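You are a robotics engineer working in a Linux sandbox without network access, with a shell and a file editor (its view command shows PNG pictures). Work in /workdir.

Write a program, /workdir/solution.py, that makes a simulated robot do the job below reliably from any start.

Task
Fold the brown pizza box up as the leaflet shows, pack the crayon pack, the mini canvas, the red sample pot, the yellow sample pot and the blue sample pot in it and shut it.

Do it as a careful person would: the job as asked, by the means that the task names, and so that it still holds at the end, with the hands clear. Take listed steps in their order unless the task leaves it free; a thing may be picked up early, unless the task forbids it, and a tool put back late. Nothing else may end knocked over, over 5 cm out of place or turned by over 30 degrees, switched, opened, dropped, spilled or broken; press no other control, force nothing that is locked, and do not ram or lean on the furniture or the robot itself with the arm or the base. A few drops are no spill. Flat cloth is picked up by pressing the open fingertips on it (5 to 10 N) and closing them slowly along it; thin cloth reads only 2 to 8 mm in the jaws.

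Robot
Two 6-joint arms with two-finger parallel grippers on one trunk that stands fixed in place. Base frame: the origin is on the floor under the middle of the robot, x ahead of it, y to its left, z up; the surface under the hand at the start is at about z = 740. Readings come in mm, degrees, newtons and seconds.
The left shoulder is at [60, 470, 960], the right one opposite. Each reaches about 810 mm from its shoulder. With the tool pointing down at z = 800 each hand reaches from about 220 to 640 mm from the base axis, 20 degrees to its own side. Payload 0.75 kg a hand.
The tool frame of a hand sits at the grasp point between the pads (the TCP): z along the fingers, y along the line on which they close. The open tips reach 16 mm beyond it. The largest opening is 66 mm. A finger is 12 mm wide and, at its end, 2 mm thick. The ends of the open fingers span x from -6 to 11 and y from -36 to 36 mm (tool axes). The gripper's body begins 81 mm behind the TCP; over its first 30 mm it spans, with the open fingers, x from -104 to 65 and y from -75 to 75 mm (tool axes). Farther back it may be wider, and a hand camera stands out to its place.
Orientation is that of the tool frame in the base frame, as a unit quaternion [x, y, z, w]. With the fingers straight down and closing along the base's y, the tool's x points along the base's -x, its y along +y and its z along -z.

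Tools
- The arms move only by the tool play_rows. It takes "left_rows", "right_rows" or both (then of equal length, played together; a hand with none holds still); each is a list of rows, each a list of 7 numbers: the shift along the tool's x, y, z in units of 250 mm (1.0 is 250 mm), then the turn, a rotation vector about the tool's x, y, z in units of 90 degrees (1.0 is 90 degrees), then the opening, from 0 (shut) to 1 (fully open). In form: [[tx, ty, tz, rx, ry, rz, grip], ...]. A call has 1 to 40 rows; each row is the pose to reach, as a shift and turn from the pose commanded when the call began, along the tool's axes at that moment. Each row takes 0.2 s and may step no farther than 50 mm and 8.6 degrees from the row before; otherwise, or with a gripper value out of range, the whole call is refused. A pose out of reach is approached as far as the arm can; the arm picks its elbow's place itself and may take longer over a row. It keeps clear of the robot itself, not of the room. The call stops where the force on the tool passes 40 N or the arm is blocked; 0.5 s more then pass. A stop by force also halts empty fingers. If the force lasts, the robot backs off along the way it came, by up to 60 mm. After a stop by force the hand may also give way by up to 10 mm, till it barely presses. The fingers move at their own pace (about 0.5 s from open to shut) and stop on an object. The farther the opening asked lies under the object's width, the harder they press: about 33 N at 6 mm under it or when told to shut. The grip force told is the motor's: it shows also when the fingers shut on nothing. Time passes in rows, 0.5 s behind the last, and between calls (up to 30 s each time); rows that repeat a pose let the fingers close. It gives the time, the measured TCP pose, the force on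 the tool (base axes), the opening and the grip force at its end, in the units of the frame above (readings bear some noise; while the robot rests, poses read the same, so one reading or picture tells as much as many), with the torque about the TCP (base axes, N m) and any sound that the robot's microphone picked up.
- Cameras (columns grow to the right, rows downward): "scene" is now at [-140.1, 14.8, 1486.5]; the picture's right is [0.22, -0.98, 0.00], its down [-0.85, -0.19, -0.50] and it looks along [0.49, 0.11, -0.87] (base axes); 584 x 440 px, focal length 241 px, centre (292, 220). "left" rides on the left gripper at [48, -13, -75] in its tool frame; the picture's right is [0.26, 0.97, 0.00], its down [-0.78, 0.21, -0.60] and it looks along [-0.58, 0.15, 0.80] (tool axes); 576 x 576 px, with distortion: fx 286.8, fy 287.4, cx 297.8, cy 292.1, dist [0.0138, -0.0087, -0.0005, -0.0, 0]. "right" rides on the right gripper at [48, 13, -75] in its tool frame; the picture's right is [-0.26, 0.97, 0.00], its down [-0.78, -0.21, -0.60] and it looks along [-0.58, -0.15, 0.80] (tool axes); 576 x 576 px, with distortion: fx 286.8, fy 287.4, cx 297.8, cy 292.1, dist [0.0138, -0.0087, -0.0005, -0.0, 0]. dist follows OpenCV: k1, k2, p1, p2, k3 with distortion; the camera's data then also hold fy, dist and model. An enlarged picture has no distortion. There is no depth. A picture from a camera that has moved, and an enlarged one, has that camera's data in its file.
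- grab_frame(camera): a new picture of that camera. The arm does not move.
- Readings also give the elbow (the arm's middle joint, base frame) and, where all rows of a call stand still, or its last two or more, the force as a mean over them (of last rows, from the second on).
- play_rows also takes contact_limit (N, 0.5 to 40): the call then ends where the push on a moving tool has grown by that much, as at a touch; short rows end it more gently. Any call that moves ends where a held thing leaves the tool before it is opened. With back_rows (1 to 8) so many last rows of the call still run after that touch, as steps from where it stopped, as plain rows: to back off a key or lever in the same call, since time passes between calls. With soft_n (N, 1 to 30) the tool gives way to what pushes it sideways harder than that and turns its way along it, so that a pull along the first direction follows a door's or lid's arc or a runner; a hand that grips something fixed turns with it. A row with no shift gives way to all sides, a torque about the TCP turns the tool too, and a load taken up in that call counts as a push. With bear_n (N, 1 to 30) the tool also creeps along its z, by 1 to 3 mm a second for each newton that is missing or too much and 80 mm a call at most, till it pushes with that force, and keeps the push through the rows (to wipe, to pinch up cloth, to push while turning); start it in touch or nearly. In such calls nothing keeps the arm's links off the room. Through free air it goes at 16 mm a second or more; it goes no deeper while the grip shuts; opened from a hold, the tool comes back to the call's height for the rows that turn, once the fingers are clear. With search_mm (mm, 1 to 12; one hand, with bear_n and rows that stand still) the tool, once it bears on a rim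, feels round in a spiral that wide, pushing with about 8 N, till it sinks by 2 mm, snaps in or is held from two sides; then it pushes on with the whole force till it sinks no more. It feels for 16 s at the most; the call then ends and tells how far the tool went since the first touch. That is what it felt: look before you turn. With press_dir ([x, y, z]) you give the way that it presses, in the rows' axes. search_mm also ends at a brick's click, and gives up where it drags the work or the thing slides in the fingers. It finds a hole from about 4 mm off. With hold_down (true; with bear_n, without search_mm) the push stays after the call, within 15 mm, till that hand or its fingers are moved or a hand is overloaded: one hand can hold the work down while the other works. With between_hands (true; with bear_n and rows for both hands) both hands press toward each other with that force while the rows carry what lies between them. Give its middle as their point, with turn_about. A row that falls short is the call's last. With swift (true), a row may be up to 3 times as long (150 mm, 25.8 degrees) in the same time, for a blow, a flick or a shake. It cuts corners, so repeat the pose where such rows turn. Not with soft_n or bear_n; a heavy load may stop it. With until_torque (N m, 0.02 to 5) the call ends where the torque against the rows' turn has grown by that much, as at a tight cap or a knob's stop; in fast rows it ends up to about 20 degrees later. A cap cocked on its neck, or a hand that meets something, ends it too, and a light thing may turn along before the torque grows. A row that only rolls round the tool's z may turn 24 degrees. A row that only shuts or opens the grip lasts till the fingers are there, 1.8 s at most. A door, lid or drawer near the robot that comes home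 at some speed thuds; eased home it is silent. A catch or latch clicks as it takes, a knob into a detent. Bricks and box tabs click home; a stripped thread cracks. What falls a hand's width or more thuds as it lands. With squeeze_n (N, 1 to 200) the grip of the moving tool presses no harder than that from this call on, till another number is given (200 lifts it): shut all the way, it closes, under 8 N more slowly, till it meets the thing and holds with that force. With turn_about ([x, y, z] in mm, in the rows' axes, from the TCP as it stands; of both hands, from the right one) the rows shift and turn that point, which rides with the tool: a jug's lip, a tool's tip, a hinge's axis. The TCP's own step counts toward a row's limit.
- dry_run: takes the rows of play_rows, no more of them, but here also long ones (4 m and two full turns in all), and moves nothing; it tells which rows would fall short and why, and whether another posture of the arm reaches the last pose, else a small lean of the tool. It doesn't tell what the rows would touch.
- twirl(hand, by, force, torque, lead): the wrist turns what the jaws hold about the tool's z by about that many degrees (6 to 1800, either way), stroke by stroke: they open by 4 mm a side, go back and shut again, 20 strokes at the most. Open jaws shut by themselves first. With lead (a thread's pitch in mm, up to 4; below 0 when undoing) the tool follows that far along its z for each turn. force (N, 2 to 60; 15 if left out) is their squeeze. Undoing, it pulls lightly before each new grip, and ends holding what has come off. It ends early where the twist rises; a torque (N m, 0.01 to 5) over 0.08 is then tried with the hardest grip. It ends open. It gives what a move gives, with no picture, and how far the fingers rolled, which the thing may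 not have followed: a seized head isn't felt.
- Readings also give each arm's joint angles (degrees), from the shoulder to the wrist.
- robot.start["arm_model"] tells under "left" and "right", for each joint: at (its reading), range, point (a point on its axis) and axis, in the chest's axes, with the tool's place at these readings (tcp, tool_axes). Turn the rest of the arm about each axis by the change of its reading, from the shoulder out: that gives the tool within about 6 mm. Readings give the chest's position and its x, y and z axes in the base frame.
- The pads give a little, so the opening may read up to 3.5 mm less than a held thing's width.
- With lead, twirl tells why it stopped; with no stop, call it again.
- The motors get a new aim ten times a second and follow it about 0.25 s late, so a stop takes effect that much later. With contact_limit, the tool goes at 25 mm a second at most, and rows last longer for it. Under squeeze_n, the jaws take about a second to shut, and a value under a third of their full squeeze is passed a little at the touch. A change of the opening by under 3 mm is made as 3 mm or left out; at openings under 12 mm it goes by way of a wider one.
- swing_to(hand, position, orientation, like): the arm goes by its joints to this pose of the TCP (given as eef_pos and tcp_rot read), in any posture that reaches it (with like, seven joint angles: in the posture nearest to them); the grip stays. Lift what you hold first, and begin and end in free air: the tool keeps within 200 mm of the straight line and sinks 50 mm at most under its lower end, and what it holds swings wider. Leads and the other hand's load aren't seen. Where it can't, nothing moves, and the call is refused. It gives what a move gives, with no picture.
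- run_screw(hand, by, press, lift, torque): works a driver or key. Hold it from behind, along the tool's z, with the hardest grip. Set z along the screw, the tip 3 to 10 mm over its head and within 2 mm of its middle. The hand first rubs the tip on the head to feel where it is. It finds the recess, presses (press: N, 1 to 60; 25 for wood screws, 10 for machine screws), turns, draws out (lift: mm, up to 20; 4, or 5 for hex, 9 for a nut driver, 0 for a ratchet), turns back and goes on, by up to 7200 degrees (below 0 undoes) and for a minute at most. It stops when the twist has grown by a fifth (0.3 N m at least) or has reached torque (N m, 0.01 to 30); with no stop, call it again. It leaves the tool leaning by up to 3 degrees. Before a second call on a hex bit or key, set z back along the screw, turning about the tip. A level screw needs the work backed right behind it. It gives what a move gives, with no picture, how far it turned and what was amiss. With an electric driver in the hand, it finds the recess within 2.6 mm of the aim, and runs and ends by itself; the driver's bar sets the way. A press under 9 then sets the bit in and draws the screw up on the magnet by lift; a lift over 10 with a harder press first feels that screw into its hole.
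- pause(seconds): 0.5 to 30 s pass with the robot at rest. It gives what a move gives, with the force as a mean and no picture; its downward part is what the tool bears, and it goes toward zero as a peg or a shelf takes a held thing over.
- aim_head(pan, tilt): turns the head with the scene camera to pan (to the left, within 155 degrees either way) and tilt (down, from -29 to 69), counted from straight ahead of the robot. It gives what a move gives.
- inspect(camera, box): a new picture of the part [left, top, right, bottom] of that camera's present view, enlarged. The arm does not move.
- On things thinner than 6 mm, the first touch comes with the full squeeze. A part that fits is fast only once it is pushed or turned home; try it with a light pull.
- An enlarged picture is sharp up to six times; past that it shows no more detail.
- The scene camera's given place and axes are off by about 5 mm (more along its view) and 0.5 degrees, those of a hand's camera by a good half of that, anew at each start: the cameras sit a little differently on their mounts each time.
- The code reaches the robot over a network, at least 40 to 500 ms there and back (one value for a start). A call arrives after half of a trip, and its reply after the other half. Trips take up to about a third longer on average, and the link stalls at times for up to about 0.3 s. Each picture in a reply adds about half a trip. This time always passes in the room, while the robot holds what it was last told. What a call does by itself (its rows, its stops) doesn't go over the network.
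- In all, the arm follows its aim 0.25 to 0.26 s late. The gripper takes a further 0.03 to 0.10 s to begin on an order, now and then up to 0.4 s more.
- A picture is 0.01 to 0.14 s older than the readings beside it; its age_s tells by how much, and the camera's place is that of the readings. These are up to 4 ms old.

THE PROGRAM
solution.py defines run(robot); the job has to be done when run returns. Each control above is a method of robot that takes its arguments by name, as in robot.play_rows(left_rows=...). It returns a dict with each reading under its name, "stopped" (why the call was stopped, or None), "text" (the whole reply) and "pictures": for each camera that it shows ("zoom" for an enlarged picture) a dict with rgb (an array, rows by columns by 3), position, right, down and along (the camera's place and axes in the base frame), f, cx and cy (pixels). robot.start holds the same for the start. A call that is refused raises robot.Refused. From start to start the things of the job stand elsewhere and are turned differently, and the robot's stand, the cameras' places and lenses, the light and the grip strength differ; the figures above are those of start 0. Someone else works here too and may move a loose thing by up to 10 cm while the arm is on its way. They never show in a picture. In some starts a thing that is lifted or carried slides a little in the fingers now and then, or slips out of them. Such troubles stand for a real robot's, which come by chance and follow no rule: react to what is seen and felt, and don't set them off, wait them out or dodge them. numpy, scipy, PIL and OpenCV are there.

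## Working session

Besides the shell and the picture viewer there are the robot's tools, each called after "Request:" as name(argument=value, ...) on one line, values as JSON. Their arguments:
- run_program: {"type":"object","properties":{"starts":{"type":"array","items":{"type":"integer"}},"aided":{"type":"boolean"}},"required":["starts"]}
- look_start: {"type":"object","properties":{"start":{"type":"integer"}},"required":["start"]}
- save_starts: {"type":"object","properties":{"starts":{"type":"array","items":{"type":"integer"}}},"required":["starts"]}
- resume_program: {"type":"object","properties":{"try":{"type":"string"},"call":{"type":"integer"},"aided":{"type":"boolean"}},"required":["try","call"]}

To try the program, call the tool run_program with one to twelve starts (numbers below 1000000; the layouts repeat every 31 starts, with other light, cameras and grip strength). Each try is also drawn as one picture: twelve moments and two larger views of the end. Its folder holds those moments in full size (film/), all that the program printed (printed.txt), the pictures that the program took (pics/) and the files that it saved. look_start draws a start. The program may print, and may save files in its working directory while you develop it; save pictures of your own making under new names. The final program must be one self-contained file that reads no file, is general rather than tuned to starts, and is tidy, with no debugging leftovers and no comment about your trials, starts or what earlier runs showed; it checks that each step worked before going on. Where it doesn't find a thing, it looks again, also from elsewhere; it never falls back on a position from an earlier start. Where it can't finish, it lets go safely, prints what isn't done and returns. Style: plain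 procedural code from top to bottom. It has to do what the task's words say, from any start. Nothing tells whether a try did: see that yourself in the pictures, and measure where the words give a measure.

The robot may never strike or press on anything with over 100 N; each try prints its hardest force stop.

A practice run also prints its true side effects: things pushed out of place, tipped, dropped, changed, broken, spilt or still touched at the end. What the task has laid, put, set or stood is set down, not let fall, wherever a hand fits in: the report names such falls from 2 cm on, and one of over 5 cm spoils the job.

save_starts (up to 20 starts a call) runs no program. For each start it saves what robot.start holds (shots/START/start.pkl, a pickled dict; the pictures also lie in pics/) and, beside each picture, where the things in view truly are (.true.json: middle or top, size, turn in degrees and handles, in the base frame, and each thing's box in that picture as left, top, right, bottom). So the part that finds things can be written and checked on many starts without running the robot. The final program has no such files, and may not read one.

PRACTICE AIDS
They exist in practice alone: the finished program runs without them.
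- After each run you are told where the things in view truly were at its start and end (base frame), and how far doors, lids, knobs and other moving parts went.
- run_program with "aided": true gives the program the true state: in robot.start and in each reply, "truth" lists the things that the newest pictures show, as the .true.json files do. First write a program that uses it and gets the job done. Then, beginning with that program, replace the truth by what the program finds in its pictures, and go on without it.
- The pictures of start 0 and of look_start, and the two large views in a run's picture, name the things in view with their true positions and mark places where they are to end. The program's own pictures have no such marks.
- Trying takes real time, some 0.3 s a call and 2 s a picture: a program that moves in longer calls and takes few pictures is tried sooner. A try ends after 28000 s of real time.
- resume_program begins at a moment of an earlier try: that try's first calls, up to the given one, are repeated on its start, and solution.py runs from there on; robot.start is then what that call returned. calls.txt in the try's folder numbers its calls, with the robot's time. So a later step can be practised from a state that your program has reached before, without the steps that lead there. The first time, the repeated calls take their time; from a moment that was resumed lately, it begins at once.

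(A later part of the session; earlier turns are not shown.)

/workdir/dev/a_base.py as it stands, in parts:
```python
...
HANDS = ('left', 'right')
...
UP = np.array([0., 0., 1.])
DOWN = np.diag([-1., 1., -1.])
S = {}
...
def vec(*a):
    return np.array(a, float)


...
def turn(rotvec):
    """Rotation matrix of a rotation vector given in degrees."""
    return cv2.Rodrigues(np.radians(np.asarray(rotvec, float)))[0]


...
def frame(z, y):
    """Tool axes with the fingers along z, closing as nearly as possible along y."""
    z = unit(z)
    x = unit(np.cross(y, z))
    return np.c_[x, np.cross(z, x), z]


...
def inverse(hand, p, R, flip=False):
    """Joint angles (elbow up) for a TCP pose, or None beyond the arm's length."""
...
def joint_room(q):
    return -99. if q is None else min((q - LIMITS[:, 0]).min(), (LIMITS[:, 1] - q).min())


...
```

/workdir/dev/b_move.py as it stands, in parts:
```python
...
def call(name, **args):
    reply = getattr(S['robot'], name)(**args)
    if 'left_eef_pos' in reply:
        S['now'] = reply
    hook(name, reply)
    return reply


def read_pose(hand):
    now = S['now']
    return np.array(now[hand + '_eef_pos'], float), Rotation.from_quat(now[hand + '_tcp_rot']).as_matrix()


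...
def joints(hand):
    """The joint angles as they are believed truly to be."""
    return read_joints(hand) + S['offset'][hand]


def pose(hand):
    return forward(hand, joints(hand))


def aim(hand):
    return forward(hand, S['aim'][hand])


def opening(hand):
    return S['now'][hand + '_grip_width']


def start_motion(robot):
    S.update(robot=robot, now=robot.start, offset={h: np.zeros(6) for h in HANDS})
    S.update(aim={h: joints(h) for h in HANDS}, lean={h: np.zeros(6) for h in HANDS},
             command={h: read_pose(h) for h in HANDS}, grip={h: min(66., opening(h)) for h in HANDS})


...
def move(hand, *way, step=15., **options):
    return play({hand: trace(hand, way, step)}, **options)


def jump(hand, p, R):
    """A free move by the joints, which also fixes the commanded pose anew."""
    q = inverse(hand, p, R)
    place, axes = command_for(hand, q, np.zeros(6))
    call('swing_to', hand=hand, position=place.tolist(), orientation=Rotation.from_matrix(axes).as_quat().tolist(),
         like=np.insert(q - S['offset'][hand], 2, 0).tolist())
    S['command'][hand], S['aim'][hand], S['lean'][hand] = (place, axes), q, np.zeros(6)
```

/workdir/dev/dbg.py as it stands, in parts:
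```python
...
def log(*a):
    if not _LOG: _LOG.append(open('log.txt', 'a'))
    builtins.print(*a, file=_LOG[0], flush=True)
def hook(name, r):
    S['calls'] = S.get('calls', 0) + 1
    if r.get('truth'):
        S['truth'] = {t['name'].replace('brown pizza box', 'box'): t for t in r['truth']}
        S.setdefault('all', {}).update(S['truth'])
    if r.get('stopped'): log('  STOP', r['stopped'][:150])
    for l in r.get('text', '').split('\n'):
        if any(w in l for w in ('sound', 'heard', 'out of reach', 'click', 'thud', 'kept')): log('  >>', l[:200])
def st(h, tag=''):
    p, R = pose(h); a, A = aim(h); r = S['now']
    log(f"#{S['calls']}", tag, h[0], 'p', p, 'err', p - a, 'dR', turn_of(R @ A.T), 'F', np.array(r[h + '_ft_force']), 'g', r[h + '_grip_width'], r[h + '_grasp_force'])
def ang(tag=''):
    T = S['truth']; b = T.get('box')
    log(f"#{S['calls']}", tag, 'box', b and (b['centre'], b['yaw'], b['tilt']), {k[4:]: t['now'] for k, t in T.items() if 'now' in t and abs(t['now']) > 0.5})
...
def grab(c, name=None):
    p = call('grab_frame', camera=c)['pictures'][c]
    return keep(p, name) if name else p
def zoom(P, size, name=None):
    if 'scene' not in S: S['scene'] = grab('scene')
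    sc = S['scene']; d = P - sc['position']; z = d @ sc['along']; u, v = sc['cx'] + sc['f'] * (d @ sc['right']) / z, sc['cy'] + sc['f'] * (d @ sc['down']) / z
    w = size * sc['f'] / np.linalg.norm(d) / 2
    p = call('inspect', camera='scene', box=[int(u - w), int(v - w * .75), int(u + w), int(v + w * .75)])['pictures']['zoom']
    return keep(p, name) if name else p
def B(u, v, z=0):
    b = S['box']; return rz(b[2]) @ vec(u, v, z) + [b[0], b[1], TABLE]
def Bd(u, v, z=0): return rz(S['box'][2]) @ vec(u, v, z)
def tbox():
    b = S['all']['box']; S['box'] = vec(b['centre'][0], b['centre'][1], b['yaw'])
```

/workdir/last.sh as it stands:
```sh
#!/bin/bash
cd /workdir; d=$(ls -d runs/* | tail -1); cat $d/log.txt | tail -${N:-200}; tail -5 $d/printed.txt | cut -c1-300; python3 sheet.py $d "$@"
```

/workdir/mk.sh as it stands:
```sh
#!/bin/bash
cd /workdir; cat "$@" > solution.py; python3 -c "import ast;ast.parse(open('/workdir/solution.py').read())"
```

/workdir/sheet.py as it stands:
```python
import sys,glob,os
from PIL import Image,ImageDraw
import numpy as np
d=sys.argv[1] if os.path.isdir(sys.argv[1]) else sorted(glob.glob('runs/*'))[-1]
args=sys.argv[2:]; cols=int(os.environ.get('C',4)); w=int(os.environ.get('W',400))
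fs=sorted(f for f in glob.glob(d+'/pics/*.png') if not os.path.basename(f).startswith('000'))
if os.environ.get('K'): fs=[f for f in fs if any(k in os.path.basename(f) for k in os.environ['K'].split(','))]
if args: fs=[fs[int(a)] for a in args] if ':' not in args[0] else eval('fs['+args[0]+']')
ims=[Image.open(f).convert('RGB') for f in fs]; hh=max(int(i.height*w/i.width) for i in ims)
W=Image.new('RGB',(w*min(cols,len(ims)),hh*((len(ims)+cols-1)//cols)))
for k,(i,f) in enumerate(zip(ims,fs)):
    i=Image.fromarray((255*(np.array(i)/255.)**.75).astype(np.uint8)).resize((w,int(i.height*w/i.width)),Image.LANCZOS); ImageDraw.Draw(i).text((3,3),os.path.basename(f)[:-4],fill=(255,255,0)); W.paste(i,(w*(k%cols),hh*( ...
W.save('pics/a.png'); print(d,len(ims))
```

View /workdir/pics/leaf2.png

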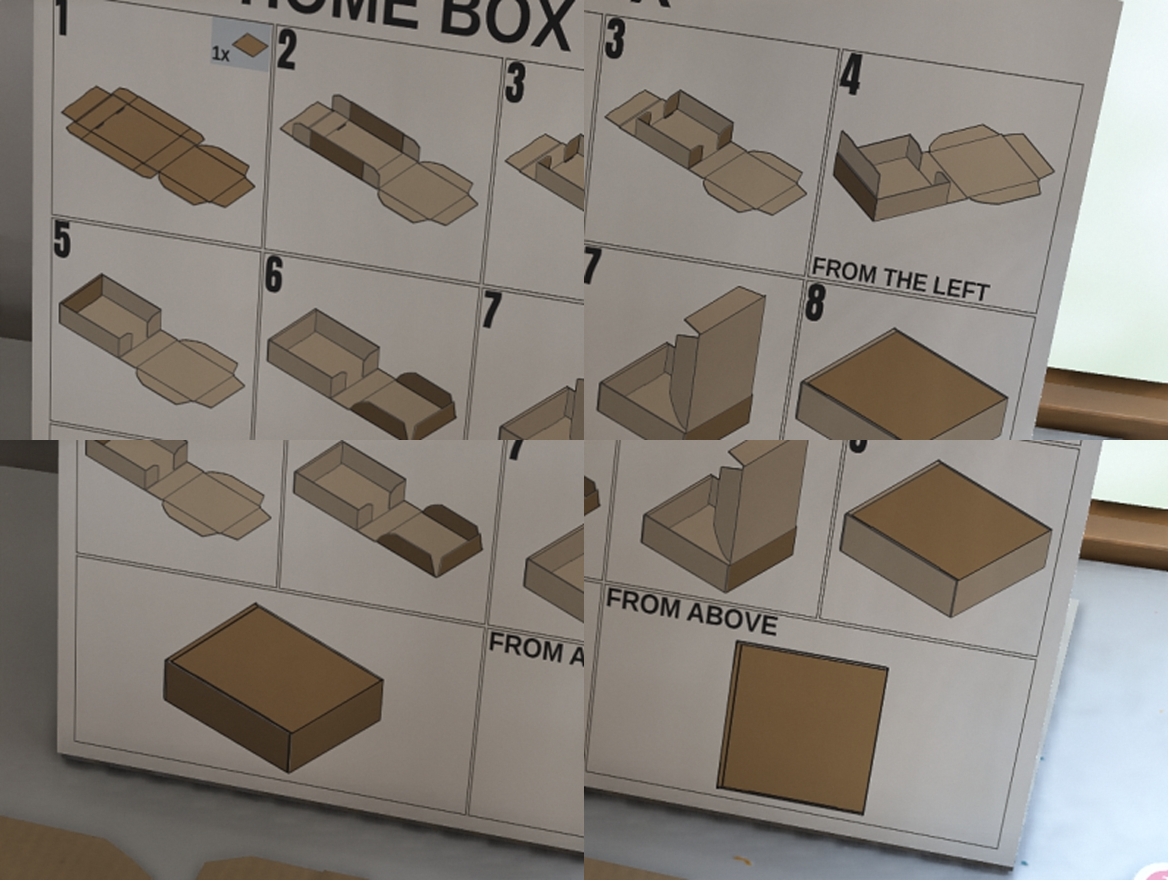

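```bash
cd /workdir && cat runs/010_start1/log.txt; cat dev/e3.py; cat > dev/e5.py <<'EOF'
def straddle(h, H, n, L, d, th0, top, name, sq=8, press=9, finish=True, sq2=15):
    """H hinge point on the table, n inward."""
    best=None
    for s in (1,-1):
        R=frame(-UP,s*n); q=inverse(h,H+50*UP,R)
        if best is None or joint_room(q)>best[0] and s==1: best=(joint_room(q),s,R)
    _,s,R=best
    ax=np.cross(UP,n); I=H+d*n
    def at(phi,g,dz=-press):
        A=turn(ax*phi)@R
        return I+dz*UP+A@vec(-3,-s*g/2,-16),A
    move(h,at(0,66,max(30,L*np.sin(np.radians(th0))+12))+(66,),step=20)
    move(h,at(0,66,4)+(66,),at(0,66)+(66,),step=6); st(h,'down'); ang()
    g=min(66,d+L*np.cos(np.radians(th0))+1)
    move(h,*[at(0,g)+(0,)]*5,squeeze_n=sq); st(h,'pinch'); ang()
    ov=L*np.sin(np.radians(th0))
    def gs(phi):
        c,sn=np.cos(np.radians(phi)),np.sin(np.radians(phi))
        return d*c+np.sqrt(max(0,L*L-(ov+d*sn)**2))
    last=0
    for phi in np.linspace(0,top,int(np.ceil(top/12))+1)[1:]:
        g=max(0,opening(h)+gs(phi)-gs(last)); last=phi
        move(h,at(phi,g)+(0,),step=5); st(h,f'tilt {phi:.0f}'); ang()
    grab(h)
    if finish:
        for k in range(6):
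            g0=opening(h)
            move(h,at(top,max(0,g0-8))+(0,),step=2,squeeze_n=sq2); st(h,'close'); ang()
            if g0-opening(h)<1.5: break
        grab(h)
    p,A=aim(h)
    g=opening(h)
    move(h,at(top,g,4)+(0,),step=5)
    move(h,at(top/2,66,25)+(66,),at(0,66,35)+(66,),at(0,66,65)+(66,),step=10,squeeze_n=200); grab('scene'); ang('FREE'); tbox()
    return S['truth'][name]['now']
def run(robot):
    start_motion(robot); hook('',robot.start)
    S['offset']['left']=vec(-0.14,0.34,-0.2,-0.14,0.39,0.62); S['offset']['right']=vec(1.95,-0.72,1.1,-3.09,-2.82,-1.2)
    h='left'; S['aim'][h]=joints(h); grab('scene'); tbox(); ang()
    move(h,(aim(h)[0]+3*UP,None,66),step=3)
    R=frame(-UP,Bd(1,0))
    jump(h,B(-114,0,60),R); grab('scene'); ang(); tbox()
    th=S['truth']['box left side']['now']
    for k in range(4):
        d=min(50,66-51.3*np.cos(np.radians(th))-5)
        log('PASS',k,'d',d,'th',th)
        th=straddle(h,B(-91,0),Bd(1,0),51.3,d,th,45,'box left side',finish=k>0)
        zoom(B(-100,0,20),350)
    call('pause',seconds=20); ang('later')
EOF
./mk.sh dev/a_base.py dev/b_move.py dev/dbg.py dev/e5.py
```

```text
#8 dragged box ([401.0, 142.0, 741.0], -9.0, 0) {}
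#9  l p [284.9 156.4 776.1] err [-0.6 -0.9  0.9] dR [-0.3 -0.2 -0.2] F [ 0.   0.  -0.7] g 66.0 0.0
#10 press l p [286.2 156.4 755.1] err [ 0.6 -0.9  7.9] dR [-0.2 -0.3 -0.1] F [-4.6  8.2 19.2] g 66.0 0.2
#11  box ([403.0, 140.0, 741.0], -9.0, 0) {}
#12 close l p [293.3 152.1 755.2] err [ 1.8 -4.2  7.8] dR [-0.4 -0.3 -0. ] F [-4.5  2.2 15. ] g 57.4 4.0
#12  box ([406.0, 137.0, 741.0], -9.0, 0) {}
#13 tilt 8 52 l p [296.7 151.5 759.5] err [ 1.4 -4.2  8.1] dR [-0.8 -0.6  0. ] F [-1.8 -0.2 13.5] g 57.0 6.5
#13  box ([407.0, 136.0, 741.0], -9.0, 0) {'left side': 10.3}
#14 tilt 20 50 l p [301.4 150.7 765. ] err [ 0.7 -4.1  9.4] dR [-0.7 -0.3  0.1] F [-2.9  3.3 10.4] g 56.1 4.7
#14  box ([407.0, 136.0, 741.0], -9.0, 0) {'left side': 24.0}
#15 tilt 32 48 l p [307.8 150.5 768.4] err [ 0.9 -3.4 10.1] dR [-0.7 -0.2  0.2] F [-3.   1.4 13.2] g 55.2 4.8
#15  box ([407.0, 136.0, 741.0], -9.0, 0) {'left side': 37.5}
#16 tilt 40 48 l p [311.5 150.1 770.1] err [ 0.9 -3.2 10.4] dR [-0.7 -0.1  0.2] F [-1.1  0.9 10. ] g 53.6 3.2
#16  box ([407.0, 136.0, 741.0], -9.0, 0) {'left side': 45.9}
#18 open box ([407.0, 136.0, 741.0], -9.0, 0) {'left side': 18.5}
#19 untilt box ([407.0, 136.0, 741.0], -9.0, 0) {'left side': 18.5}
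#19  l p [288.8 152.3 755.5] err [ 2.8 -4.9  7.5] dR [-1.  -0.8 -0.2] F [-3.6  0.7  5.5] g 65.4 0.0
#21 close 52 l p [294.  151.7 755.7] err [ 1.1 -4.4  7.7] dR [-0.6 -0.4 -0.2] F [-3.5  1.   9.2] g 52.4 0.2
#21  box ([406.0, 137.0, 741.0], -9.0, 0) {'left side': 18.8}
#22 close 45 l p [295.5 151.3 756. ] err [-0.9 -4.2  8. ] dR [-0.7 -0.3 -0.4] F [-4.3  0.2 10.5] g 48.7 9.4
#22  box ([409.0, 136.0, 741.0], -9.0, 0) {'left side': 19.2}
#23 close 35 l p [299.9 150.  755.9] err [-1.4 -4.7  7.9] dR [-0.6 -0.3 -0.3] F [-4.3  0.7 12.4] g 45.9 8.4
#23  box ([415.0, 136.0, 741.0], -9.0, 0) {'left side': 19.7}
#24 close 25 l p [305.9 148.7 755.7] err [-0.4 -5.3  7.7] dR [-0.7 -0.5 -0.4] F [-5.1 -0.8 12.2] g 45.3 8.1
#24  box ([421.0, 134.0, 741.0], -9.0, 0) {'left side': 20.1}
#25 close 15 l p [310.7 147.9 756. ] err [-0.5 -5.3  8. ] dR [-0.7 -0.5 -0.1] F [-3.6 -0.2 13.7] g 45.0 8.9
#25  box ([425.0, 134.0, 741.0], -8.0, 0) {'left side': 20.3}
#26 close 8 l p [313.8 147.  755.9] err [-0.8 -5.7  7.9] dR [-0.9 -0.5 -0.3] F [-4.2  1.6  8.4] g 45.0 8.4
#26  box ([429.0, 133.0, 741.0], -8.0, 0) {'left side': 20.4}
#28 open box ([414.0, 136.0, 741.0], -10.0, 0) {'left side': 18.0}
def run(robot):
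    init(robot); rng=np.random.default_rng(1); L=[]
    def log(h,tag):
        L.append(dict(h=h,tag=tag,qc=ik(h,*S['cmd'][h]),q=joints(h),cmd=S['cmd'][h],m=meas(h),F=S['r'][h+'_ft_force'],M=S['r'][h+'_moment'],t=S['r']['time_s'])); pickle.dump(L,open('L.pkl','wb'))
    park={'left':([300,480,1050],down(0)),'right':([300,-400,1050],down(0))}
    for h in HANDS: swing(h,*park[h])
    for h in HANDS:
        p0=np.array([350,-50*SIDE[h],830.]); head=np.degrees(np.arctan2(p0[1]+470*SIDE[h],p0[0]-60)); R=rz(head)@ry(-20)@DOWN
        go(h,(p0,R,0))
        for dz,mm in((-30,15),(30,15),(-30,2),(30,2)):
            go(h,(p0+[0,0,dz],R),mm=mm); log(h,f'c{dz} {mm}')
            for s in(.5,.5,1,2,4,8,16): note(robot.pause(seconds=s)); log(h,'p')
        for i in range(90):
            while 1:
                p=np.array([rng.uniform(270,480),-SIDE[h]*rng.uniform(-100,400),rng.uniform(795,880)])
                head=np.degrees(np.arctan2(p[1]+470*SIDE[h],p[0]-60)); R=rz(head)@ry(-rng.uniform(-10,40))@rx(rng.uniform(-25,25))@rz(rng.uniform(-70,70))@DOWN
                q=ik(h,p,R)
                if i%6:
                    q=ik(h,*S['cmd'][h])+rng.choice([-1,1],6)*rng.uniform(2,5,6)*[.5,1,1,1.5,1.5,1.5]; p,R=fk(h,q)
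                if margin(q)>3 and abs(q[3])<60 and abs(q[5])<110 and q[4]>20 and p[2]>795 and 260<p[0]<490: break
            if i%6: q0=ik(h,*S['cmd'][h]); n=rng.choice([3,10]); play({h:[fk(h,q0+(q-q0)*(k+1)/n)+(0,) for k in range(n)]}); log(h,f'r{n}')
            else: swing(h,p,R); log(h,'s')
        swing(h,*park[h])
```

Request:
resume_program(try="runs/010_start1", call=19, aided=true)

```text
start 1: the program crashed; ended at 94 s after 37 calls; force stops 0; side effects: kit box left side is still touched; picture: runs/012_start1/film.png
truly, at the start (base frame, mm): brown pizza box middle [380.0, 59.0, 741.0], turned -8.0 degrees; crayon pack middle [418.0, -220.0, 748.0], turned -6.0 degrees; brown pizza box inside top [380.0, 60.0, 742.0], turned -8.0 degrees; mini canvas middle [317.0, -277.0, 748.0], turned -21.0 degrees; red sample pot middle [566.0, -125.0, 749.0], turned -114.0 degrees; yellow sample pot middle [537.0, -236.0, 749.0], turned -144.0 degrees; blue sample pot middle [608.0, -263.0, 749.0], turned -45.0 degrees; brown pizza box front wall middle [362.0, -61.0, 741.0], turned to -0.0 degrees (shut 90.0, open 0.0); brown pizza box left side middle [264.0, 76.0, 741.0], turned to -0.0 degrees (shut 90.0, open 0.0); brown pizza box wall top middle [358.0, -89.0, 741.0], turned to -0.0 degrees (shut 90.0, open 0.0); brown pizza box left front ear middle [246.0, -44.0, 741.0], turned to -0.0 degrees (shut 90.0, open 0.0); brown pizza box right side middle [495.0, 42.0, 741.0], turned to 0.0 degrees (shut 90.0, open 0.0); brown pizza box inner wall middle [354.0, -116.0, 741.0], turned to -0.0 degrees (shut 90.0, open 0.0); brown pizza box back wall middle [397.0, 178.0, 741.0], turned to -0.0 degrees (shut 90.0, open 0.0); brown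 pizza box right front ear middle [477.0, -78.0, 741.0], turned to -0.0 degrees (shut 90.0, open 0.0); brown pizza box left back ear middle [282.0, 195.0, 741.0], turned to 0.0 degrees (shut 90.0, open 0.0)
truly, at the end (base frame, mm): brown pizza box middle [496.0, 116.0, 742.0], turned -7.0 degrees; crayon pack middle [418.0, -220.0, 748.0], turned -6.0 degrees; mini canvas middle [317.0, -277.0, 748.0], turned -21.0 degrees; red sample pot middle [566.0, -125.0, 749.0], turned -114.0 degrees; yellow sample pot middle [537.0, -236.0, 749.0], turned -144.0 degrees; blue sample pot middle [608.0, -263.0, 749.0], turned -45.0 degrees; brown pizza box left side middle [419.0, 125.0, 765.0], turned to 121.6 degrees (shut 90.0, open 0.0); brown pizza box left front ear middle [404.0, 5.0, 765.0], turned to -0.1 degrees (shut 90.0, open 0.0); brown pizza box left back ear middle [434.0, 245.0, 765.0], turned to 0.0 degrees (shut 90.0, open 0.0); brown pizza box front wall middle [480.0, -4.0, 742.0], turned to 0.0 degrees (shut 90.0, open 0.0); brown pizza box back wall middle [511.0, 235.0, 742.0], turned to -0.0 degrees (shut 90.0, open 0.0); brown pizza box wall top middle [477.0, -32.0, 742.0], turned to 0.0 degrees (shut 90.0, open 0.0); brown pizza box inner wall middle [473.0, -60.0, 742.0], turned to 0.0 degrees (shut 90.0, open 0.0); brown pizza box right side middle [612.0, 101.0, 741.0], turned to 0.4 degrees (shut 90.0, open 0.0); brown pizza box right front ear middle [596.0, -19.0, 741.0], turned to 0.1 degrees (shut 90.0, open 0.0); brown pizza box right back ear middle [626.0, 220.0, 742.0], turned to 1.3 degrees (shut 90.0, open 0.0)
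truly, parts that move: brown pizza box front wall turns from 90 (shut) to 0 (open) degrees: -0 at the start, -0 to 0.2 on the way, 0 at the end; brown pizza box left side turns from 90 (shut) to 0 (open) degrees: -0 at the start, -0 to 133 on the way, 121.6 at the end; brown pizza box wall top turns from 90 (shut) to 0 (open) degrees: -0 at the start, -0 to -0 on the way, 0 at the end; brown pizza box left front ear turns from 90 (shut) to 0 (open) degrees: -0 at the start, -0.1 to -0 on the way, -0.1 at the end; brown pizza box right side turns from 90 (shut) to 0 (open) degrees: 0 at the start, 0 to 0.7 on the way, 0.4 at the end; brown pizza box inner wall turns from 90 (shut) to 0 (open) degrees: -0 at the start, -0 to -0 on the way, 0 at the end; brown pizza box back wall turns from 90 (shut) to 0 (open) degrees: -0 at the start, -0.3 to 0.1 on the way, -0 at the end; brown pizza box right front ear turns from 90 (shut) to 0 (open) degrees: -0 at the start, -0 to 0.1 on the way, 0.1 at the end
Traceback (most recent call last):
  File "solution.py", line 324, in run
    th=straddle(h,B(-91,0),Bd(1,0),51.3,d,th,45,'box left side',finish=k>0)
  File "solution.py", line 300, in straddle
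    move(h,at(phi,g)+(0,),step=5); st(h,f'tilt {phi:.0f}'); ang()
    ~~~~^^^^^^^^^^^^^^^^^^^^^^^^^
  File "solution.py", line 229, in move
    return play({hand: trace(hand, way, step)}, **options)
                       ~~~~~^^^^^^^^^^^^^^^^^
  File "solution.py", line 192, in trace
    raise GiveUp('the %s arm cannot follow its way' % hand)
<run_path>.GiveUp: the left arm cannot follow its way
```

```bash
cd /workdir && K=left,zoom ./last.sh
```

```text
#2  box ([407.0, 136.0, 741.0], -9.0, 0) {'left side': 18.5}
#5  box ([407.0, 136.0, 741.0], -9.0, 0) {'left side': 18.5}
PASS 0 d 12.350996487921975 th 18.5
#7 down l p [297.6 149.4 755.6] err [ 1.4 -1.1  8.6] dR [-0.5 -0.6  0.1] F [-4.8  3.3  6.5] g 65.4 0.1
#7  box ([410.0, 134.0, 741.0], -9.0, 0) {'left side': 18.5}
#8 pinch l p [301.1 148.4 755.1] err [ 2.8 -1.8  8.1] dR [-0.4 -0.4  0.2] F [-3.3  2.5 15. ] g 57.7 6.5
#8  box ([410.0, 133.0, 741.0], -9.0, 0) {'left side': 18.7}
#9 tilt 11 l p [306.1 146.8 761. ] err [ 1.5 -2.4  8.7] dR [-0.4 -0.4  0.2] F [-2.4  1.9 13.8] g 56.4 7.6
#9  box ([411.0, 133.0, 741.0], -9.0, 0) {'left side': 33.0}
#10 tilt 22 l p [311.1 146.3 764.9] err [ 1.2 -2.1  8.7] dR [-0.5 -0.5  0.1] F [-2.2  2.3  9.9] g 53.6 4.6
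#10  box ([411.0, 132.0, 741.0], -9.0, 0) {'left side': 46.5}
#11 tilt 34 l p [315.3 144.3 766.9] err [-1.2 -3.   8.3] dR [-0.5  0.3 -0.2] F [-3.7  2.5  8.5] g 45.6 7.4
#11  box ([417.0, 131.0, 741.0], -8.0, 0) {'left side': 53.7}
#12 tilt 45 l p [323.6 142.5 768. ] err [-1.3 -3.4 10.5] dR [-0.6  0.4 -0.2] F [-6.3  4.7 12. ] g 45.3 6.3
#12  box ([419.0, 130.0, 741.0], -8.0, 0) {'left side': 65.3}
  STOP stopped in row 5 (left hand): the held thing left the tool; the commanded pose is now the measured one
#16 FREE box ([420.0, 128.0, 741.0], -8.0, 0) {'left side': 33.7, 'right side': 0.7}
PASS 1 d 18.32075353470625 th 33.7
#20 down l p [318.5 136.5 756. ] err [ 3.6 -3.2  9. ] dR [-1.  -0.9 -0.1] F [-0.5  1.6 -0.3] g 65.7 0.1
#20  box ([422.0, 128.0, 741.0], -8.0, 0) {'left side': 31.8, 'right side': 0.7}
#21 pinch l p [320.3 135.9 755.6] err [ 3.4 -3.5  8.6] dR [-1.  -0.8 -0.2] F [-1.1  0.9  1.6] g 40.0 2.0
#21  box ([432.0, 128.0, 741.0], -7.0, 0) {'left side': 34.5, 'right side': 0.7}
#22 tilt 11 l p [336.8 132.9 762.6] err [ 4.1 -4.4 12.3] dR [-1.2 -1.1 -0. ] F [ 1.1 -2.2  1. ] g 18.0 4.5
#22  box ([435.0, 125.0, 741.0], -8.0, 0) {'left side': 73.5, 'right side': 0.7}
#23 tilt 22 l p [349.2 130.1 759.7] err [ 1.9 -5.1 11.3] dR [-1.2 -0.9 -0.2] F [-2.9  1.8  0.6] g 1.9 7.3
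#23  box ([433.0, 124.0, 741.0], -8.0, 0) {'left side': 107.0, 'right side': 0.7}
#24 tilt 34 l p [359.  128.9 757.4] err [ 2.6 -5.  13.1] dR [-1.3 -0.8 -0.1] F [-0.3 -0.7  2.5] g 1.6 6.2
#24  box ([439.0, 123.0, 741.0], -9.0, 0) {'left side': 120.8, 'right side': 0.7}
#25 tilt 45 l p [363.  128.6 754.5] err [ 4.2 -4.9 12.2] dR [-1.2 -1.1  0.2] F [ 6.4 -3.5  4.9] g 1.6 6.0
#25  box ([440.0, 123.0, 741.0], -9.0, 0) {'left side': 131.9, 'right side': 0.7}
#27 close l p [363.  128.6 754.5] err [ 4.2 -4.9 12.2] dR [-1.2 -1.1  0.3] F [-2.4  0.1  0. ] g 0.9 32.3
#27  box ([440.0, 123.0, 741.0], -9.0, 0) {'left side': 133.0, 'right side': 0.7}
#31 FREE box ([445.0, 125.0, 741.0], -8.0, 0) {'left side': 75.0, 'right side': 0.7}
PASS 2 d 47.72258298624069 th 75.0
#34 down l p [371.  129.6 756.8] err [ 2.  -3.   9.8] dR [-0.7 -0.6 -0.2] F [-2.   2.1 -0.8] g 66.0 0.0
#34  box ([445.0, 125.0, 741.0], -8.0, 0) {'left side': 75.0, 'right side': 0.7}
#35 pinch l p [374.5 129.5 756.7] err [ 3.4 -2.9  9.7] dR [-0.8 -0.7 -0.2] F [ 2.1 -2.1  0.1] g 39.1 0.2
#35  box ([456.0, 125.0, 741.0], -7.0, 0) {'left side': 75.3, 'right side': 0.7}
#36 tilt 11 l p [395.7 125.8 761.2] err [ 3.  -3.5 12.1] dR [-1.1 -0.9  0. ] F [-0.5  1.3  0.9] g 2.8 3.1
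#36  box ([484.0, 123.0, 742.0], -4.0, 0) {'left side': 98.0, 'right side': 0.7}
#37 tilt 22 l p [410.7 122.2 758.5] err [ 2.9 -5.  12.7] dR [-1.  -0.9  0.4] F [-4.8  3.  -0.8] g 0.9 32.7
#37  box ([494.0, 116.0, 741.0], -7.0, 0) {'left side': 111.3}
#38 tilt 34 l p [415.  122.6 758.8] err [ 4.4 -4.2 14.5] dR [-1.  -1.1  0.5] F [ 0.7  0.5 -0.1] g 0.9 33.0
#38  box ([496.0, 116.0, 742.0], -7.0, 1) {'left side': 121.6}
    return play({hand: trace(hand, way, step)}, **options)
                       ~~~~~^^^^^^^^^^^^^^^^^
  File "solution.py", line 192, in trace
    raise GiveUp('the %s arm cannot follow its way' % hand)
<run_path>.GiveUp: the left arm cannot follow its way
runs/012_start1 6
```

```bash
cd /workdir && cat > dev/e6.py <<'EOF'
def known():
    S['offset']['left']=vec(-0.14,0.34,-0.2,-0.14,0.39,0.62); S['offset']['right']=vec(1.95,-0.72,1.1,-3.09,-2.82,-1.2)
    for h in HANDS: S['aim'][h]=joints(h)
def run(robot):
    start_motion(robot); hook('',robot.start); known(); tbox()
    h='left'
    jump('right',vec(300,-400,1000),DOWN)
    for press,goal in((5,vec(420,110,0)),(9,vec(380,150,10)),(14,vec(380,120,0))):
        R=frame(-UP,Bd(0,1)); c=B(0,30)
        jump(h,c+50*UP,R); move(h,(c+30*UP,R,66)); st(h,'air')
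        move(h,(c+(17.6-press)*UP,R,66),step=6); st(h,'down'); grab('scene'); ang()
        b0=S['box'].copy()
        for t in(.33,.66,1):
            S['box']=b0+t*(goal-b0); R=frame(-UP,Bd(0,1)); c=B(0,30)
            move(h,(c+(17.6-press)*UP,R,66),step=6); st(h,f'drag {S["box"]}'); ang()
        move(h,(c+40*UP,R,66),step=8); st(h,'air'); ang(); tbox()
    r=call('play_rows',left_rows=[[0,0,k*5/250,0,0,0,1] for k in range(1,12)],contact_limit=4); log(r['text'])
    log({k:v for k,v in r.items() if k not in('text','truth')})
    p0=read_pose(h)[0]
    r=call('play_rows',left_rows=[[0,0,-k*10/250,0,0,0,1] for k in range(1,5)]); log(read_pose(h)[0]-p0)
EOF
./mk.sh dev/a_base.py dev/b_move.py dev/dbg.py dev/e6.py
```

```text
(no output)
```

Request:
run_program(starts=[1], aided=true)

```text
start 1: the program ran to its end; ended at 40 s after 27 calls; force stops 0; side effects: none; picture: runs/013_start1/film.png
truly, at the start (base frame, mm): brown pizza box middle [380.0, 59.0, 741.0], turned -8.0 degrees; crayon pack middle [418.0, -220.0, 748.0], turned -6.0 degrees; brown pizza box inside top [380.0, 60.0, 742.0], turned -8.0 degrees; mini canvas middle [317.0, -277.0, 748.0], turned -21.0 degrees; red sample pot middle [566.0, -125.0, 749.0], turned -114.0 degrees; yellow sample pot middle [537.0, -236.0, 749.0], turned -144.0 degrees; blue sample pot middle [608.0, -263.0, 749.0], turned -45.0 degrees; brown pizza box front wall middle [362.0, -61.0, 741.0], turned to -0.0 degrees (shut 90.0, open 0.0); brown pizza box left side middle [264.0, 76.0, 741.0], turned to -0.0 degrees (shut 90.0, open 0.0); brown pizza box wall top middle [358.0, -89.0, 741.0], turned to -0.0 degrees (shut 90.0, open 0.0); brown pizza box left front ear middle [246.0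, -44.0, 741.0], turned to -0.0 degrees (shut 90.0, open 0.0); brown pizza box right side middle [495.0, 42.0, 741.0], turned to 0.0 degrees (shut 90.0, open 0.0); brown pizza box inner wall middle [354.0, -116.0, 741.0], turned to -0.0 degrees (shut 90.0, open 0.0); brown pizza box back wall middle [397.0, 178.0, 741.0], turned to -0.0 degrees (shut 90.0, open 0.0); brown pizza box right front ear middle [477.0, -78.0, 741.0], turned to -0.0 degrees (shut 90.0, open 0.0); brown pizza box left back ear middle [282.0, 195.0, 741.0], turned to 0.0 degrees (shut 90.0, open 0.0)
truly, at the end (base frame, mm): brown pizza box middle [377.0, 120.0, 741.0], turned -6.0 degrees; crayon pack middle [418.0, -220.0, 748.0], turned -6.0 degrees; brown pizza box inside top [377.0, 122.0, 742.0], turned -6.0 degrees; mini canvas middle [317.0, -277.0, 748.0], turned -21.0 degrees; red sample pot middle [566.0, -125.0, 749.0], turned -114.0 degrees; yellow sample pot middle [537.0, -236.0, 749.0], turned -144.0 degrees; blue sample pot middle [608.0, -263.0, 749.0], turned -45.0 degrees; brown pizza box back wall middle [389.0, 240.0, 741.0], turned to 0.0 degrees (shut 90.0, open 0.0); brown pizza box right side middle [493.0, 108.0, 741.0], turned to 0.2 degrees (shut 90.0, open 0.0); brown pizza box left side middle [260.0, 133.0, 741.0], turned to 0.3 degrees (shut 90.0, open 0.0); brown pizza box right back ear middle [505.0, 227.0, 741.0], turned to 0.2 degrees (shut 90.0, open 0.0); brown pizza box left back ear middle [273.0, 252.0, 741.0], turned to 0.2 degrees (shut 90.0, open 0.0); brown pizza box front wall middle [364.0, 0.0, 741.0], turned to 0.2 degrees (shut 90.0, open 0.0); brown pizza box wall top middle [361.0, -28.0, 741.0], turned to -0.0 degrees (shut 90.0, open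 0.0); brown pizza box right front ear middle [480.0, -13.0, 741.0], turned to 0.3 degrees (shut 90.0, open 0.0); brown pizza box left front ear middle [248.0, 12.0, 741.0], turned to 0.4 degrees (shut 90.0, open 0.0)
truly, parts that move: brown pizza box front wall turns from 90 (shut) to 0 (open) degrees: -0 at the start, -0 to 0.4 on the way, 0.2 at the end; brown pizza box left side turns from 90 (shut) to 0 (open) degrees: -0 at the start, -0 to 0.3 on the way, 0.3 at the end; brown pizza box wall top turns from 90 (shut) to 0 (open) degrees: -0 at the start, -0 to -0 on the way, -0 at the end; brown pizza box left front ear turns from 90 (shut) to 0 (open) degrees: -0 at the start, -0 to 0.5 on the way, 0.4 at the end; brown pizza box right side turns from 90 (shut) to 0 (open) degrees: 0 at the start, 0 to 0.2 on the way, 0.2 at the end; brown pizza box inner wall turns from 90 (shut) to 0 (open) degrees: -0 at the start, -0 to -0 on the way, -0 at the end; brown pizza box back wall turns from 90 (shut) to 0 (open) degrees: -0 at the start, -0 to 0.2 on the way, 0 at the end; brown pizza box right front ear turns from 90 (shut) to 0 (open) degrees: -0 at the start, -0 to 0.4 on the way, 0.3 at the end
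```

```bash
cd /workdir && ./last.sh
```

```text
#4 air l p [382.9  88.6 769.5] err [-1.2 -0.1 -0.5] dR [ 0.1  0.1 -0.1] F [-0.3  0.5 -0.4] g 66.0 0.1
#5 down l p [383.2  88.3 756. ] err [-1.  -0.4  3.4] dR [ 0.1  0.1 -0.5] F [-3.   3.3  0.3] g 66.0 0.0
#6  box ([380.0, 58.0, 741.0], -8.0, 0) {}
#7 drag [393.2  75.8  -5.4] l p [396.8 104.  757. ] err [ 0.8 -1.7  4.4] dR [-0.4 -0.3 -0. ] F [-3.6  3.2 -0.8] g 66.0 0.1
#7  box ([385.0, 65.0, 741.0], -8.0, 0) {}
#8 drag [406.4  92.7  -2.7] l p [407.8 120.4 755.8] err [-0.1 -2.2  3.2] dR [-0.2 -0.3  0.2] F [ 1.3 -2.1  4.4] g 66.0 0.1
#8  box ([387.0, 68.0, 741.0], -8.0, 0) {}
#9 drag [420. 110.   0.] l p [419.7 138.3 755.5] err [-0.3 -1.7  2.9] dR [-0.2 -0.2 -0. ] F [ 0.8 -1.8  3.5] g 66.0 0.0
#9  box ([391.0, 74.0, 741.0], -8.0, 0) {}
#10 air l p [421.1 138.6 780.2] err [ 1.1 -1.4  0.2] dR [-0.  -0.1 -0.1] F [ 0.6 -1.6 -0.5] g 66.0 0.0
#10  box ([391.0, 74.0, 741.0], -8.0, 0) {}
#12 air l p [394.  103.2 770.4] err [-1.1 -0.6  0.4] dR [ 0.1  0.1 -0. ] F [-2.8  2.8 -0.6] g 66.0 0.2
#13 down l p [395.  102.1 755.2] err [-0.2 -1.6  6.6] dR [-0.2 -0.1 -0.2] F [-2.4  2.  11.3] g 66.0 0.1
#14  box ([392.0, 73.0, 741.0], -8.0, 0) {}
#15 drag [387.4  99.1  -2.1] l p [391.9 124.2 756.3] err [ 3.4 -4.9  7.7] dR [-0.9 -0.8 -0.1] F [ 1.5 -1.2  5.5] g 65.7 0.1
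#15  box ([386.0, 91.0, 741.0], -8.0, 0) {}
#16 drag [383.7 124.2   3.9] l p [384.4 150.8 755.8] err [ 2.7 -3.3  7.2] dR [-1.  -0.7 -0.2] F [ 2.6 -4.9  7.2] g 65.7 0.1
#16  box ([377.0, 113.0, 741.0], -8.0, 0) {}
#17 drag [380. 150.  10.] l p [377.9 174.9 756.4] err [ 3.1 -4.7  7.8] dR [-0.9 -0.6 -0.2] F [ 0.4 -3.   6.4] g 65.7 0.2
#17  box ([368.0, 132.0, 741.0], -8.0, 0) {}
#18 air l p [376.8 178.6 781.9] err [ 2.  -0.9  1.9] dR [-0.1 -0.3 -0.2] F [-0.7  0.  -0.2] g 66.0 0.1
#18  box ([368.0, 133.0, 741.0], -8.0, 0) {}
#20 air l p [371.  164.3 770.3] err [-1.2  1.5  0.3] dR [0.1 0.2 0.2] F [-0.9  0.6 -0.3] g 66.0 0.0
#21 down l p [373.7 162.3 755.4] err [ 1.5 -0.4 11.8] dR [-0.4 -0.4  0.5] F [-5.   3.3 19.3] g 66.0 0.1
#22  box ([368.0, 133.0, 741.0], -8.0, 0) {}
#23 drag [372.  128.7  -5.4] l p [377.4 158.9 755.6] err [ 2.7  0.3 12. ] dR [-0.2 -0.7  0.1] F [-7.6  7.4 16.6] g 66.0 0.1
#23  box ([372.0, 129.0, 741.0], -7.0, 0) {}
#24 drag [375.9 124.4  -2.7] l p [382.4 153.7 755. ] err [ 5.  -0.6 11.4] dR [-0.4 -0.7  0. ] F [-2.9  4.8 17.2] g 66.0 0.3
#24  box ([376.0, 124.0, 741.0], -7.0, 0) {}
#25 drag [380. 120.   0.] l p [385.2 152.  755.7] err [ 5.2  2.  12.1] dR [-0.1 -0.8 -0.4] F [-1.1  5.6 17.4] g 66.0 0.4
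#25  box ([377.0, 121.0, 741.0], -6.0, 0) {}
#26 air l p [380.1 150.5 780.2] err [0.1 0.5 0.2] dR [-0.  -0.1 -0.1] F [-1.  -0.1 -0.2] g 66.0 0.1
#26  box ([376.0, 121.0, 741.0], -6.0, 0) {}
  STOP stopped in row 9 (left hand): the force on the tool changed by as much as was asked; the commanded pose now lies on the row's line, as far along as th
time_s: 38.3
left_eef_pos: [383.0, 145.3, 758.6]
left_tcp_rot: [0.005, 1.0, -0.011, 0.011]
left_ft_force: [-0.6, 0.8, 2.8]
left_moment: [-0.03, -0.07, 0.0]
left_grip_width: 66.0
left_grasp_force: 0.0
left_joint angles: [45.1, 37.7, 0.0, 94.8, 0.1, 45.7, 44.4]
left_elbow: [223.0, 307.2, 1161.1]
right_eef_pos: [295.0, -399.0, 1002.8]
right_tcp_rot: [0.031, 0.999, 0.02, -0.028]
right_ft_force: [-0.4, -0.4, 0.8]
right_moment: [-0.05, 0.0, -0.02]
right_grip_width: 66.0
right_grasp_force: 0.0
right_joint angles: [14.2, -18.7, 0.0, 120.5, 3.2, 80.8, 17.1]
right_elbow: [22.0, -479.9, 1263.0]
left joints allow a turn about the tool's z of: [220.0, -130.0]
chest position: [-0.0, 0.1, 959.9]
chest axes: [[1.0, 0.0, 0.0], [0.0, 1.0, 0.0], [0.0, 0.0, 1.0]]
head pan, tilt: [-12.6, 42.9]
stopped in row 9 (left hand): the force on the tool changed by as much as was asked; the commanded pose now lies on the row's line, as far along as the tool got
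{'stopped': "stopped in row 9 (left hand): the force on the tool changed by as much as was asked; the commanded pose now lies on the row's line, as far along as the tool got", 'time_s': 38.3, 'left_eef_pos': [383.0, 145.3, 758.6], 'left_tcp_rot': [0.005, 1.0, -0.011, 0.011], 'left_ft_force': [-0.6, 0.8, 2.8], 'left_moment': [-0.03, -0.07, 0.0], 'left_grip_width': 66.0, 'left_grasp_force': 0.0, 'left_joint angles': [45.1, 37.7, 0.0, 94.8, 0.1, 45.7, 44.4], 'left_elbow': [223.0, 307.2, 1161.1], 'right_eef_pos': [295.0, -399.0, 1002.8], 'right_tcp_rot': [0.031, 0.999, 0.02, -0.028], 'right_ft_force': [-0.4, -0.4, 0.8], 'right_moment': [-0.05, 0.0, -0.02], 'right_grip_width': 66.0, 'right_grasp_force': 0.0, 'right_joint angles': [14.2, -18.7, 0.0, 120.5, 3.2, 80.8, 17.1], 'right_elbow': [22.0, -479.9, 1263.0], "left joints allow a turn about the tool's z of": [220.0, -130.0], 'chest position': [-0.0, 0.1, 959.9], 'chest axes': [[1.0, 0.0, 0.0], [0.0, 1.0, 0.0], [0.0, 0.0, 1.0]], 'head pan, tilt': [-12.6, 42.9], 'stopped in row 9 (left hand)': "the force on the tool changed by as much as was asked; the commanded pose now lies on the row's line, as far along as the tool got", 'pictures': {}}
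[-3.3  3.9 29.8]
runs/013_start1 3
```

```bash
cd /workdir && cat >> dev/dbg.py <<'EOF'
def known():
    S['offset']['left']=vec(-0.14,0.34,-0.2,-0.14,0.39,0.62); S['offset']['right']=vec(1.95,-0.72,1.1,-3.09,-2.82,-1.2)
    for h in HANDS: S['aim'][h]=joints(h)
def look(tag='LOOK'):
    if 'scene' not in S: S['scene']=grab('scene')
    grab('scene'); ang(tag); tbox()
def A(name): return S['all']['box '+name]['now']
EOF
cat > dev/f1.py <<'EOF'
sin=lambda a:np.sin(np.radians(a)); cos=lambda a:np.cos(np.radians(a))
def tip(p,R,side,g):
    """TCP pose and opening that put one fingertip at p."""
    return p-R@vec(3,side*g/2,16),R,g
def drag(h,goal,at=(0,30)):
    R=frame(-UP,Bd(0,1)); c=B(*at)
    jump(h,c+50*UP,R); move(h,(c+25*UP,R,0),(c+4*UP,R,0),step=8)
    d=vec(goal[0]-S['box'][0],goal[1]-S['box'][1],0)
    move(h,(c+4*UP+d*1.04,R,0),step=8); move(h,(c+d+60*UP,R,0)); look()
def fold_flap(h,H,n,L,s,over=None,top=45,press=10):
    R0=frame(-UP,s*n); ax=np.cross(UP,n)
    def at(phi,g,d,z=-press): return tip(H+d*n+z*UP,turn(ax*phi)@R0,s,g)
    d=min(14,(66-L)/2)
    jump(h,*at(0,66,d,45)[:2]); move(h,at(0,66,d,12),at(0,66,d),step=6); st(h,'down')
    for k in range(4):
        g=d+L*cos((0,26,38,45)[k])
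        move(h,*[at(0,g,d)[:2]+(0,)]*(4 if k==0 else 8),squeeze_n=7 if k==0 else 10); st(h,'close'); ang()
        H=H+((pose(h)[0]-at(0,opening(h),d)[0])@n)*n
        g=opening(h)
        if g<8: break
        move(h,at(top+3,g-3,d)[:2]+(0,),step=12); st(h,'tilt'); ang()
        if opening(h)<8: break
        move(h,at(top+3,66,d),squeeze_n=200,step=6); ang('open'); move(h,at(0,66,d),step=12); ang()
    d=0
    move(h,at(top,0,d,-2),step=12,squeeze_n=20); st(h,'pinch tilt'); ang()
    move(h,at(top,10,d,-2),at(0,10,d,0),at(0,66,33,8),step=12,squeeze_n=200); ang('released')
    if over:
        d=42
        move(h,at(0,66,d,8),at(4,66,d,-press-3),step=6); st(h,'down')
        move(h,at(40,66,d,-press-3),step=12); st(h,'tilt'); ang()
        move(h,at(40,over,d,-press-3),step=2.5); st(h,'over'); ang()
        move(h,at(40,60,d,-press-3),at(0,66,33,8),step=10)
    move(h,at(0,66,33,70)); look()
EOF
cat > dev/e7.py <<'EOF'
def run(robot):
    start_motion(robot); hook('',robot.start); known(); tbox()
    h='left'
    jump('right',vec(300,-400,1000),DOWN)
    drag(h,(370,125))
    fold_flap(h,B(91,20),Bd(-1,0),51.3,-1,over=20)
    zoom(B(0,0,20),450)
    fold_flap(h,B(-91,20),Bd(1,0),51.3,1,over=16)
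    zoom(B(0,0,20),450)
EOF
./mk.sh dev/a_base.py dev/b_move.py dev/dbg.py dev/f1.py dev/e7.py
```

```text
(no output)
```

Request:
run_program(starts=[1], aided=true)

```text
start 1: the program ran to its end; ended at 100 s after 47 calls; force stops 1, the hardest at 40 N; side effects: none; picture: runs/014_start1/film.png
truly, at the start (base frame, mm): brown pizza box middle [380.0, 59.0, 741.0], turned -8.0 degrees; crayon pack middle [418.0, -220.0, 748.0], turned -6.0 degrees; brown pizza box inside top [380.0, 60.0, 742.0], turned -8.0 degrees; mini canvas middle [317.0, -277.0, 748.0], turned -21.0 degrees; red sample pot middle [566.0, -125.0, 749.0], turned -114.0 degrees; yellow sample pot middle [537.0, -236.0, 749.0], turned -144.0 degrees; blue sample pot middle [608.0, -263.0, 749.0], turned -45.0 degrees; brown pizza box front wall middle [362.0, -61.0, 741.0], turned to -0.0 degrees (shut 90.0, open 0.0); brown pizza box left side middle [264.0, 76.0, 741.0], turned to -0.0 degrees (shut 90.0, open 0.0); brown pizza box wall top middle [358.0, -89.0, 741.0], turned to -0.0 degrees (shut 90.0, open 0.0); brown pizza box left front ear middle [246.0, -44.0, 741.0], turned to -0.0 degrees (shut 90.0, open 0.0); brown pizza box right side middle [495.0, 42.0, 741.0], turned to 0.0 degrees (shut 90.0, open 0.0); brown pizza box inner wall middle [354.0, -116.0, 741.0], turned to -0.0 degrees (shut 90.0, open 0.0); brown pizza box back wall middle [397.0, 178.0, 741.0], turned to -0.0 degrees (shut 90.0, open 0.0); brown pizza box right front ear middle [477.0, -78.0, 741.0], turned to -0.0 degrees (shut 90.0, open 0.0); brown pizza box left back ear middle [282.0, 195.0, 741.0], turned to 0.0 degrees (shut 90.0, open 0.0)
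truly, at the end (base frame, mm): brown pizza box middle [458.0, 73.0, 741.0], turned -7.0 degrees; crayon pack middle [418.0, -220.0, 748.0], turned -6.0 degrees; brown pizza box inside top [458.0, 74.0, 742.0], turned -7.0 degrees; mini canvas middle [317.0, -277.0, 748.0], turned -21.0 degrees; red sample pot middle [566.0, -125.0, 749.0], turned -114.0 degrees; yellow sample pot middle [537.0, -236.0, 749.0], turned -144.0 degrees; blue sample pot middle [608.0, -263.0, 749.0], turned -45.0 degrees; brown pizza box left side middle [348.0, 85.0, 758.0], turned to 40.3 degrees (shut 90.0, open 0.0); brown pizza box left back ear middle [362.0, 205.0, 758.0], turned to 0.5 degrees (shut 90.0, open 0.0); brown pizza box left front ear middle [334.0, -35.0, 758.0], turned to 0.0 degrees (shut 90.0, open 0.0); brown pizza box back wall middle [472.0, 193.0, 741.0], turned to 0.0 degrees (shut 90.0, open 0.0); brown pizza box left lid wing middle [378.0, 325.0, 741.0], turned to 0.6 degrees (shut 90.0, open 0.0); brown pizza box front wall middle [444.0, -47.0, 741.0], turned to 0.2 degrees (shut 90.0, open 0.0); brown pizza box lid middle [485.0, 309.0, 741.0], turned to -0.0 degrees (shut 90.0, open 0.0); brown pizza box wall top middle [441.0, -75.0, 741.0], turned to -0.1 degrees (shut 90.0, open 0.0); brown pizza box inner wall middle [438.0, -103.0, 741.0], turned to -0.2 degrees (shut 90.0, open 0.0)
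truly, parts that move: brown pizza box front wall turns from 90 (shut) to 0 (open) degrees: -0 at the start, -0 to 0.6 on the way, 0.2 at the end; brown pizza box left side turns from 90 (shut) to 0 (open) degrees: -0 at the start, -0 to 74.2 on the way, 40.3 at the end; brown pizza box wall top turns from 90 (shut) to 0 (open) degrees: -0 at the start, -0.1 to -0 on the way, -0.1 at the end; brown pizza box left front ear turns from 90 (shut) to 0 (open) degrees: -0 at the start, -0 to 0.3 on the way, 0 at the end; brown pizza box right side turns from 90 (shut) to 0 (open) degrees: 0 at the start, 0 to 0.6 on the way, 0.4 at the end; brown pizza box inner wall turns from 90 (shut) to 0 (open) degrees: -0 at the start, -0.2 to -0 on the way, -0.2 at the end; brown pizza box back wall turns from 90 (shut) to 0 (open) degrees: -0 at the start, -0 to 0.7 on the way, 0 at the end; brown pizza box right front ear turns from 90 (shut) to 0 (open) degrees: -0 at the start, -0 to 0.5 on the way, 0.5 at the end
```

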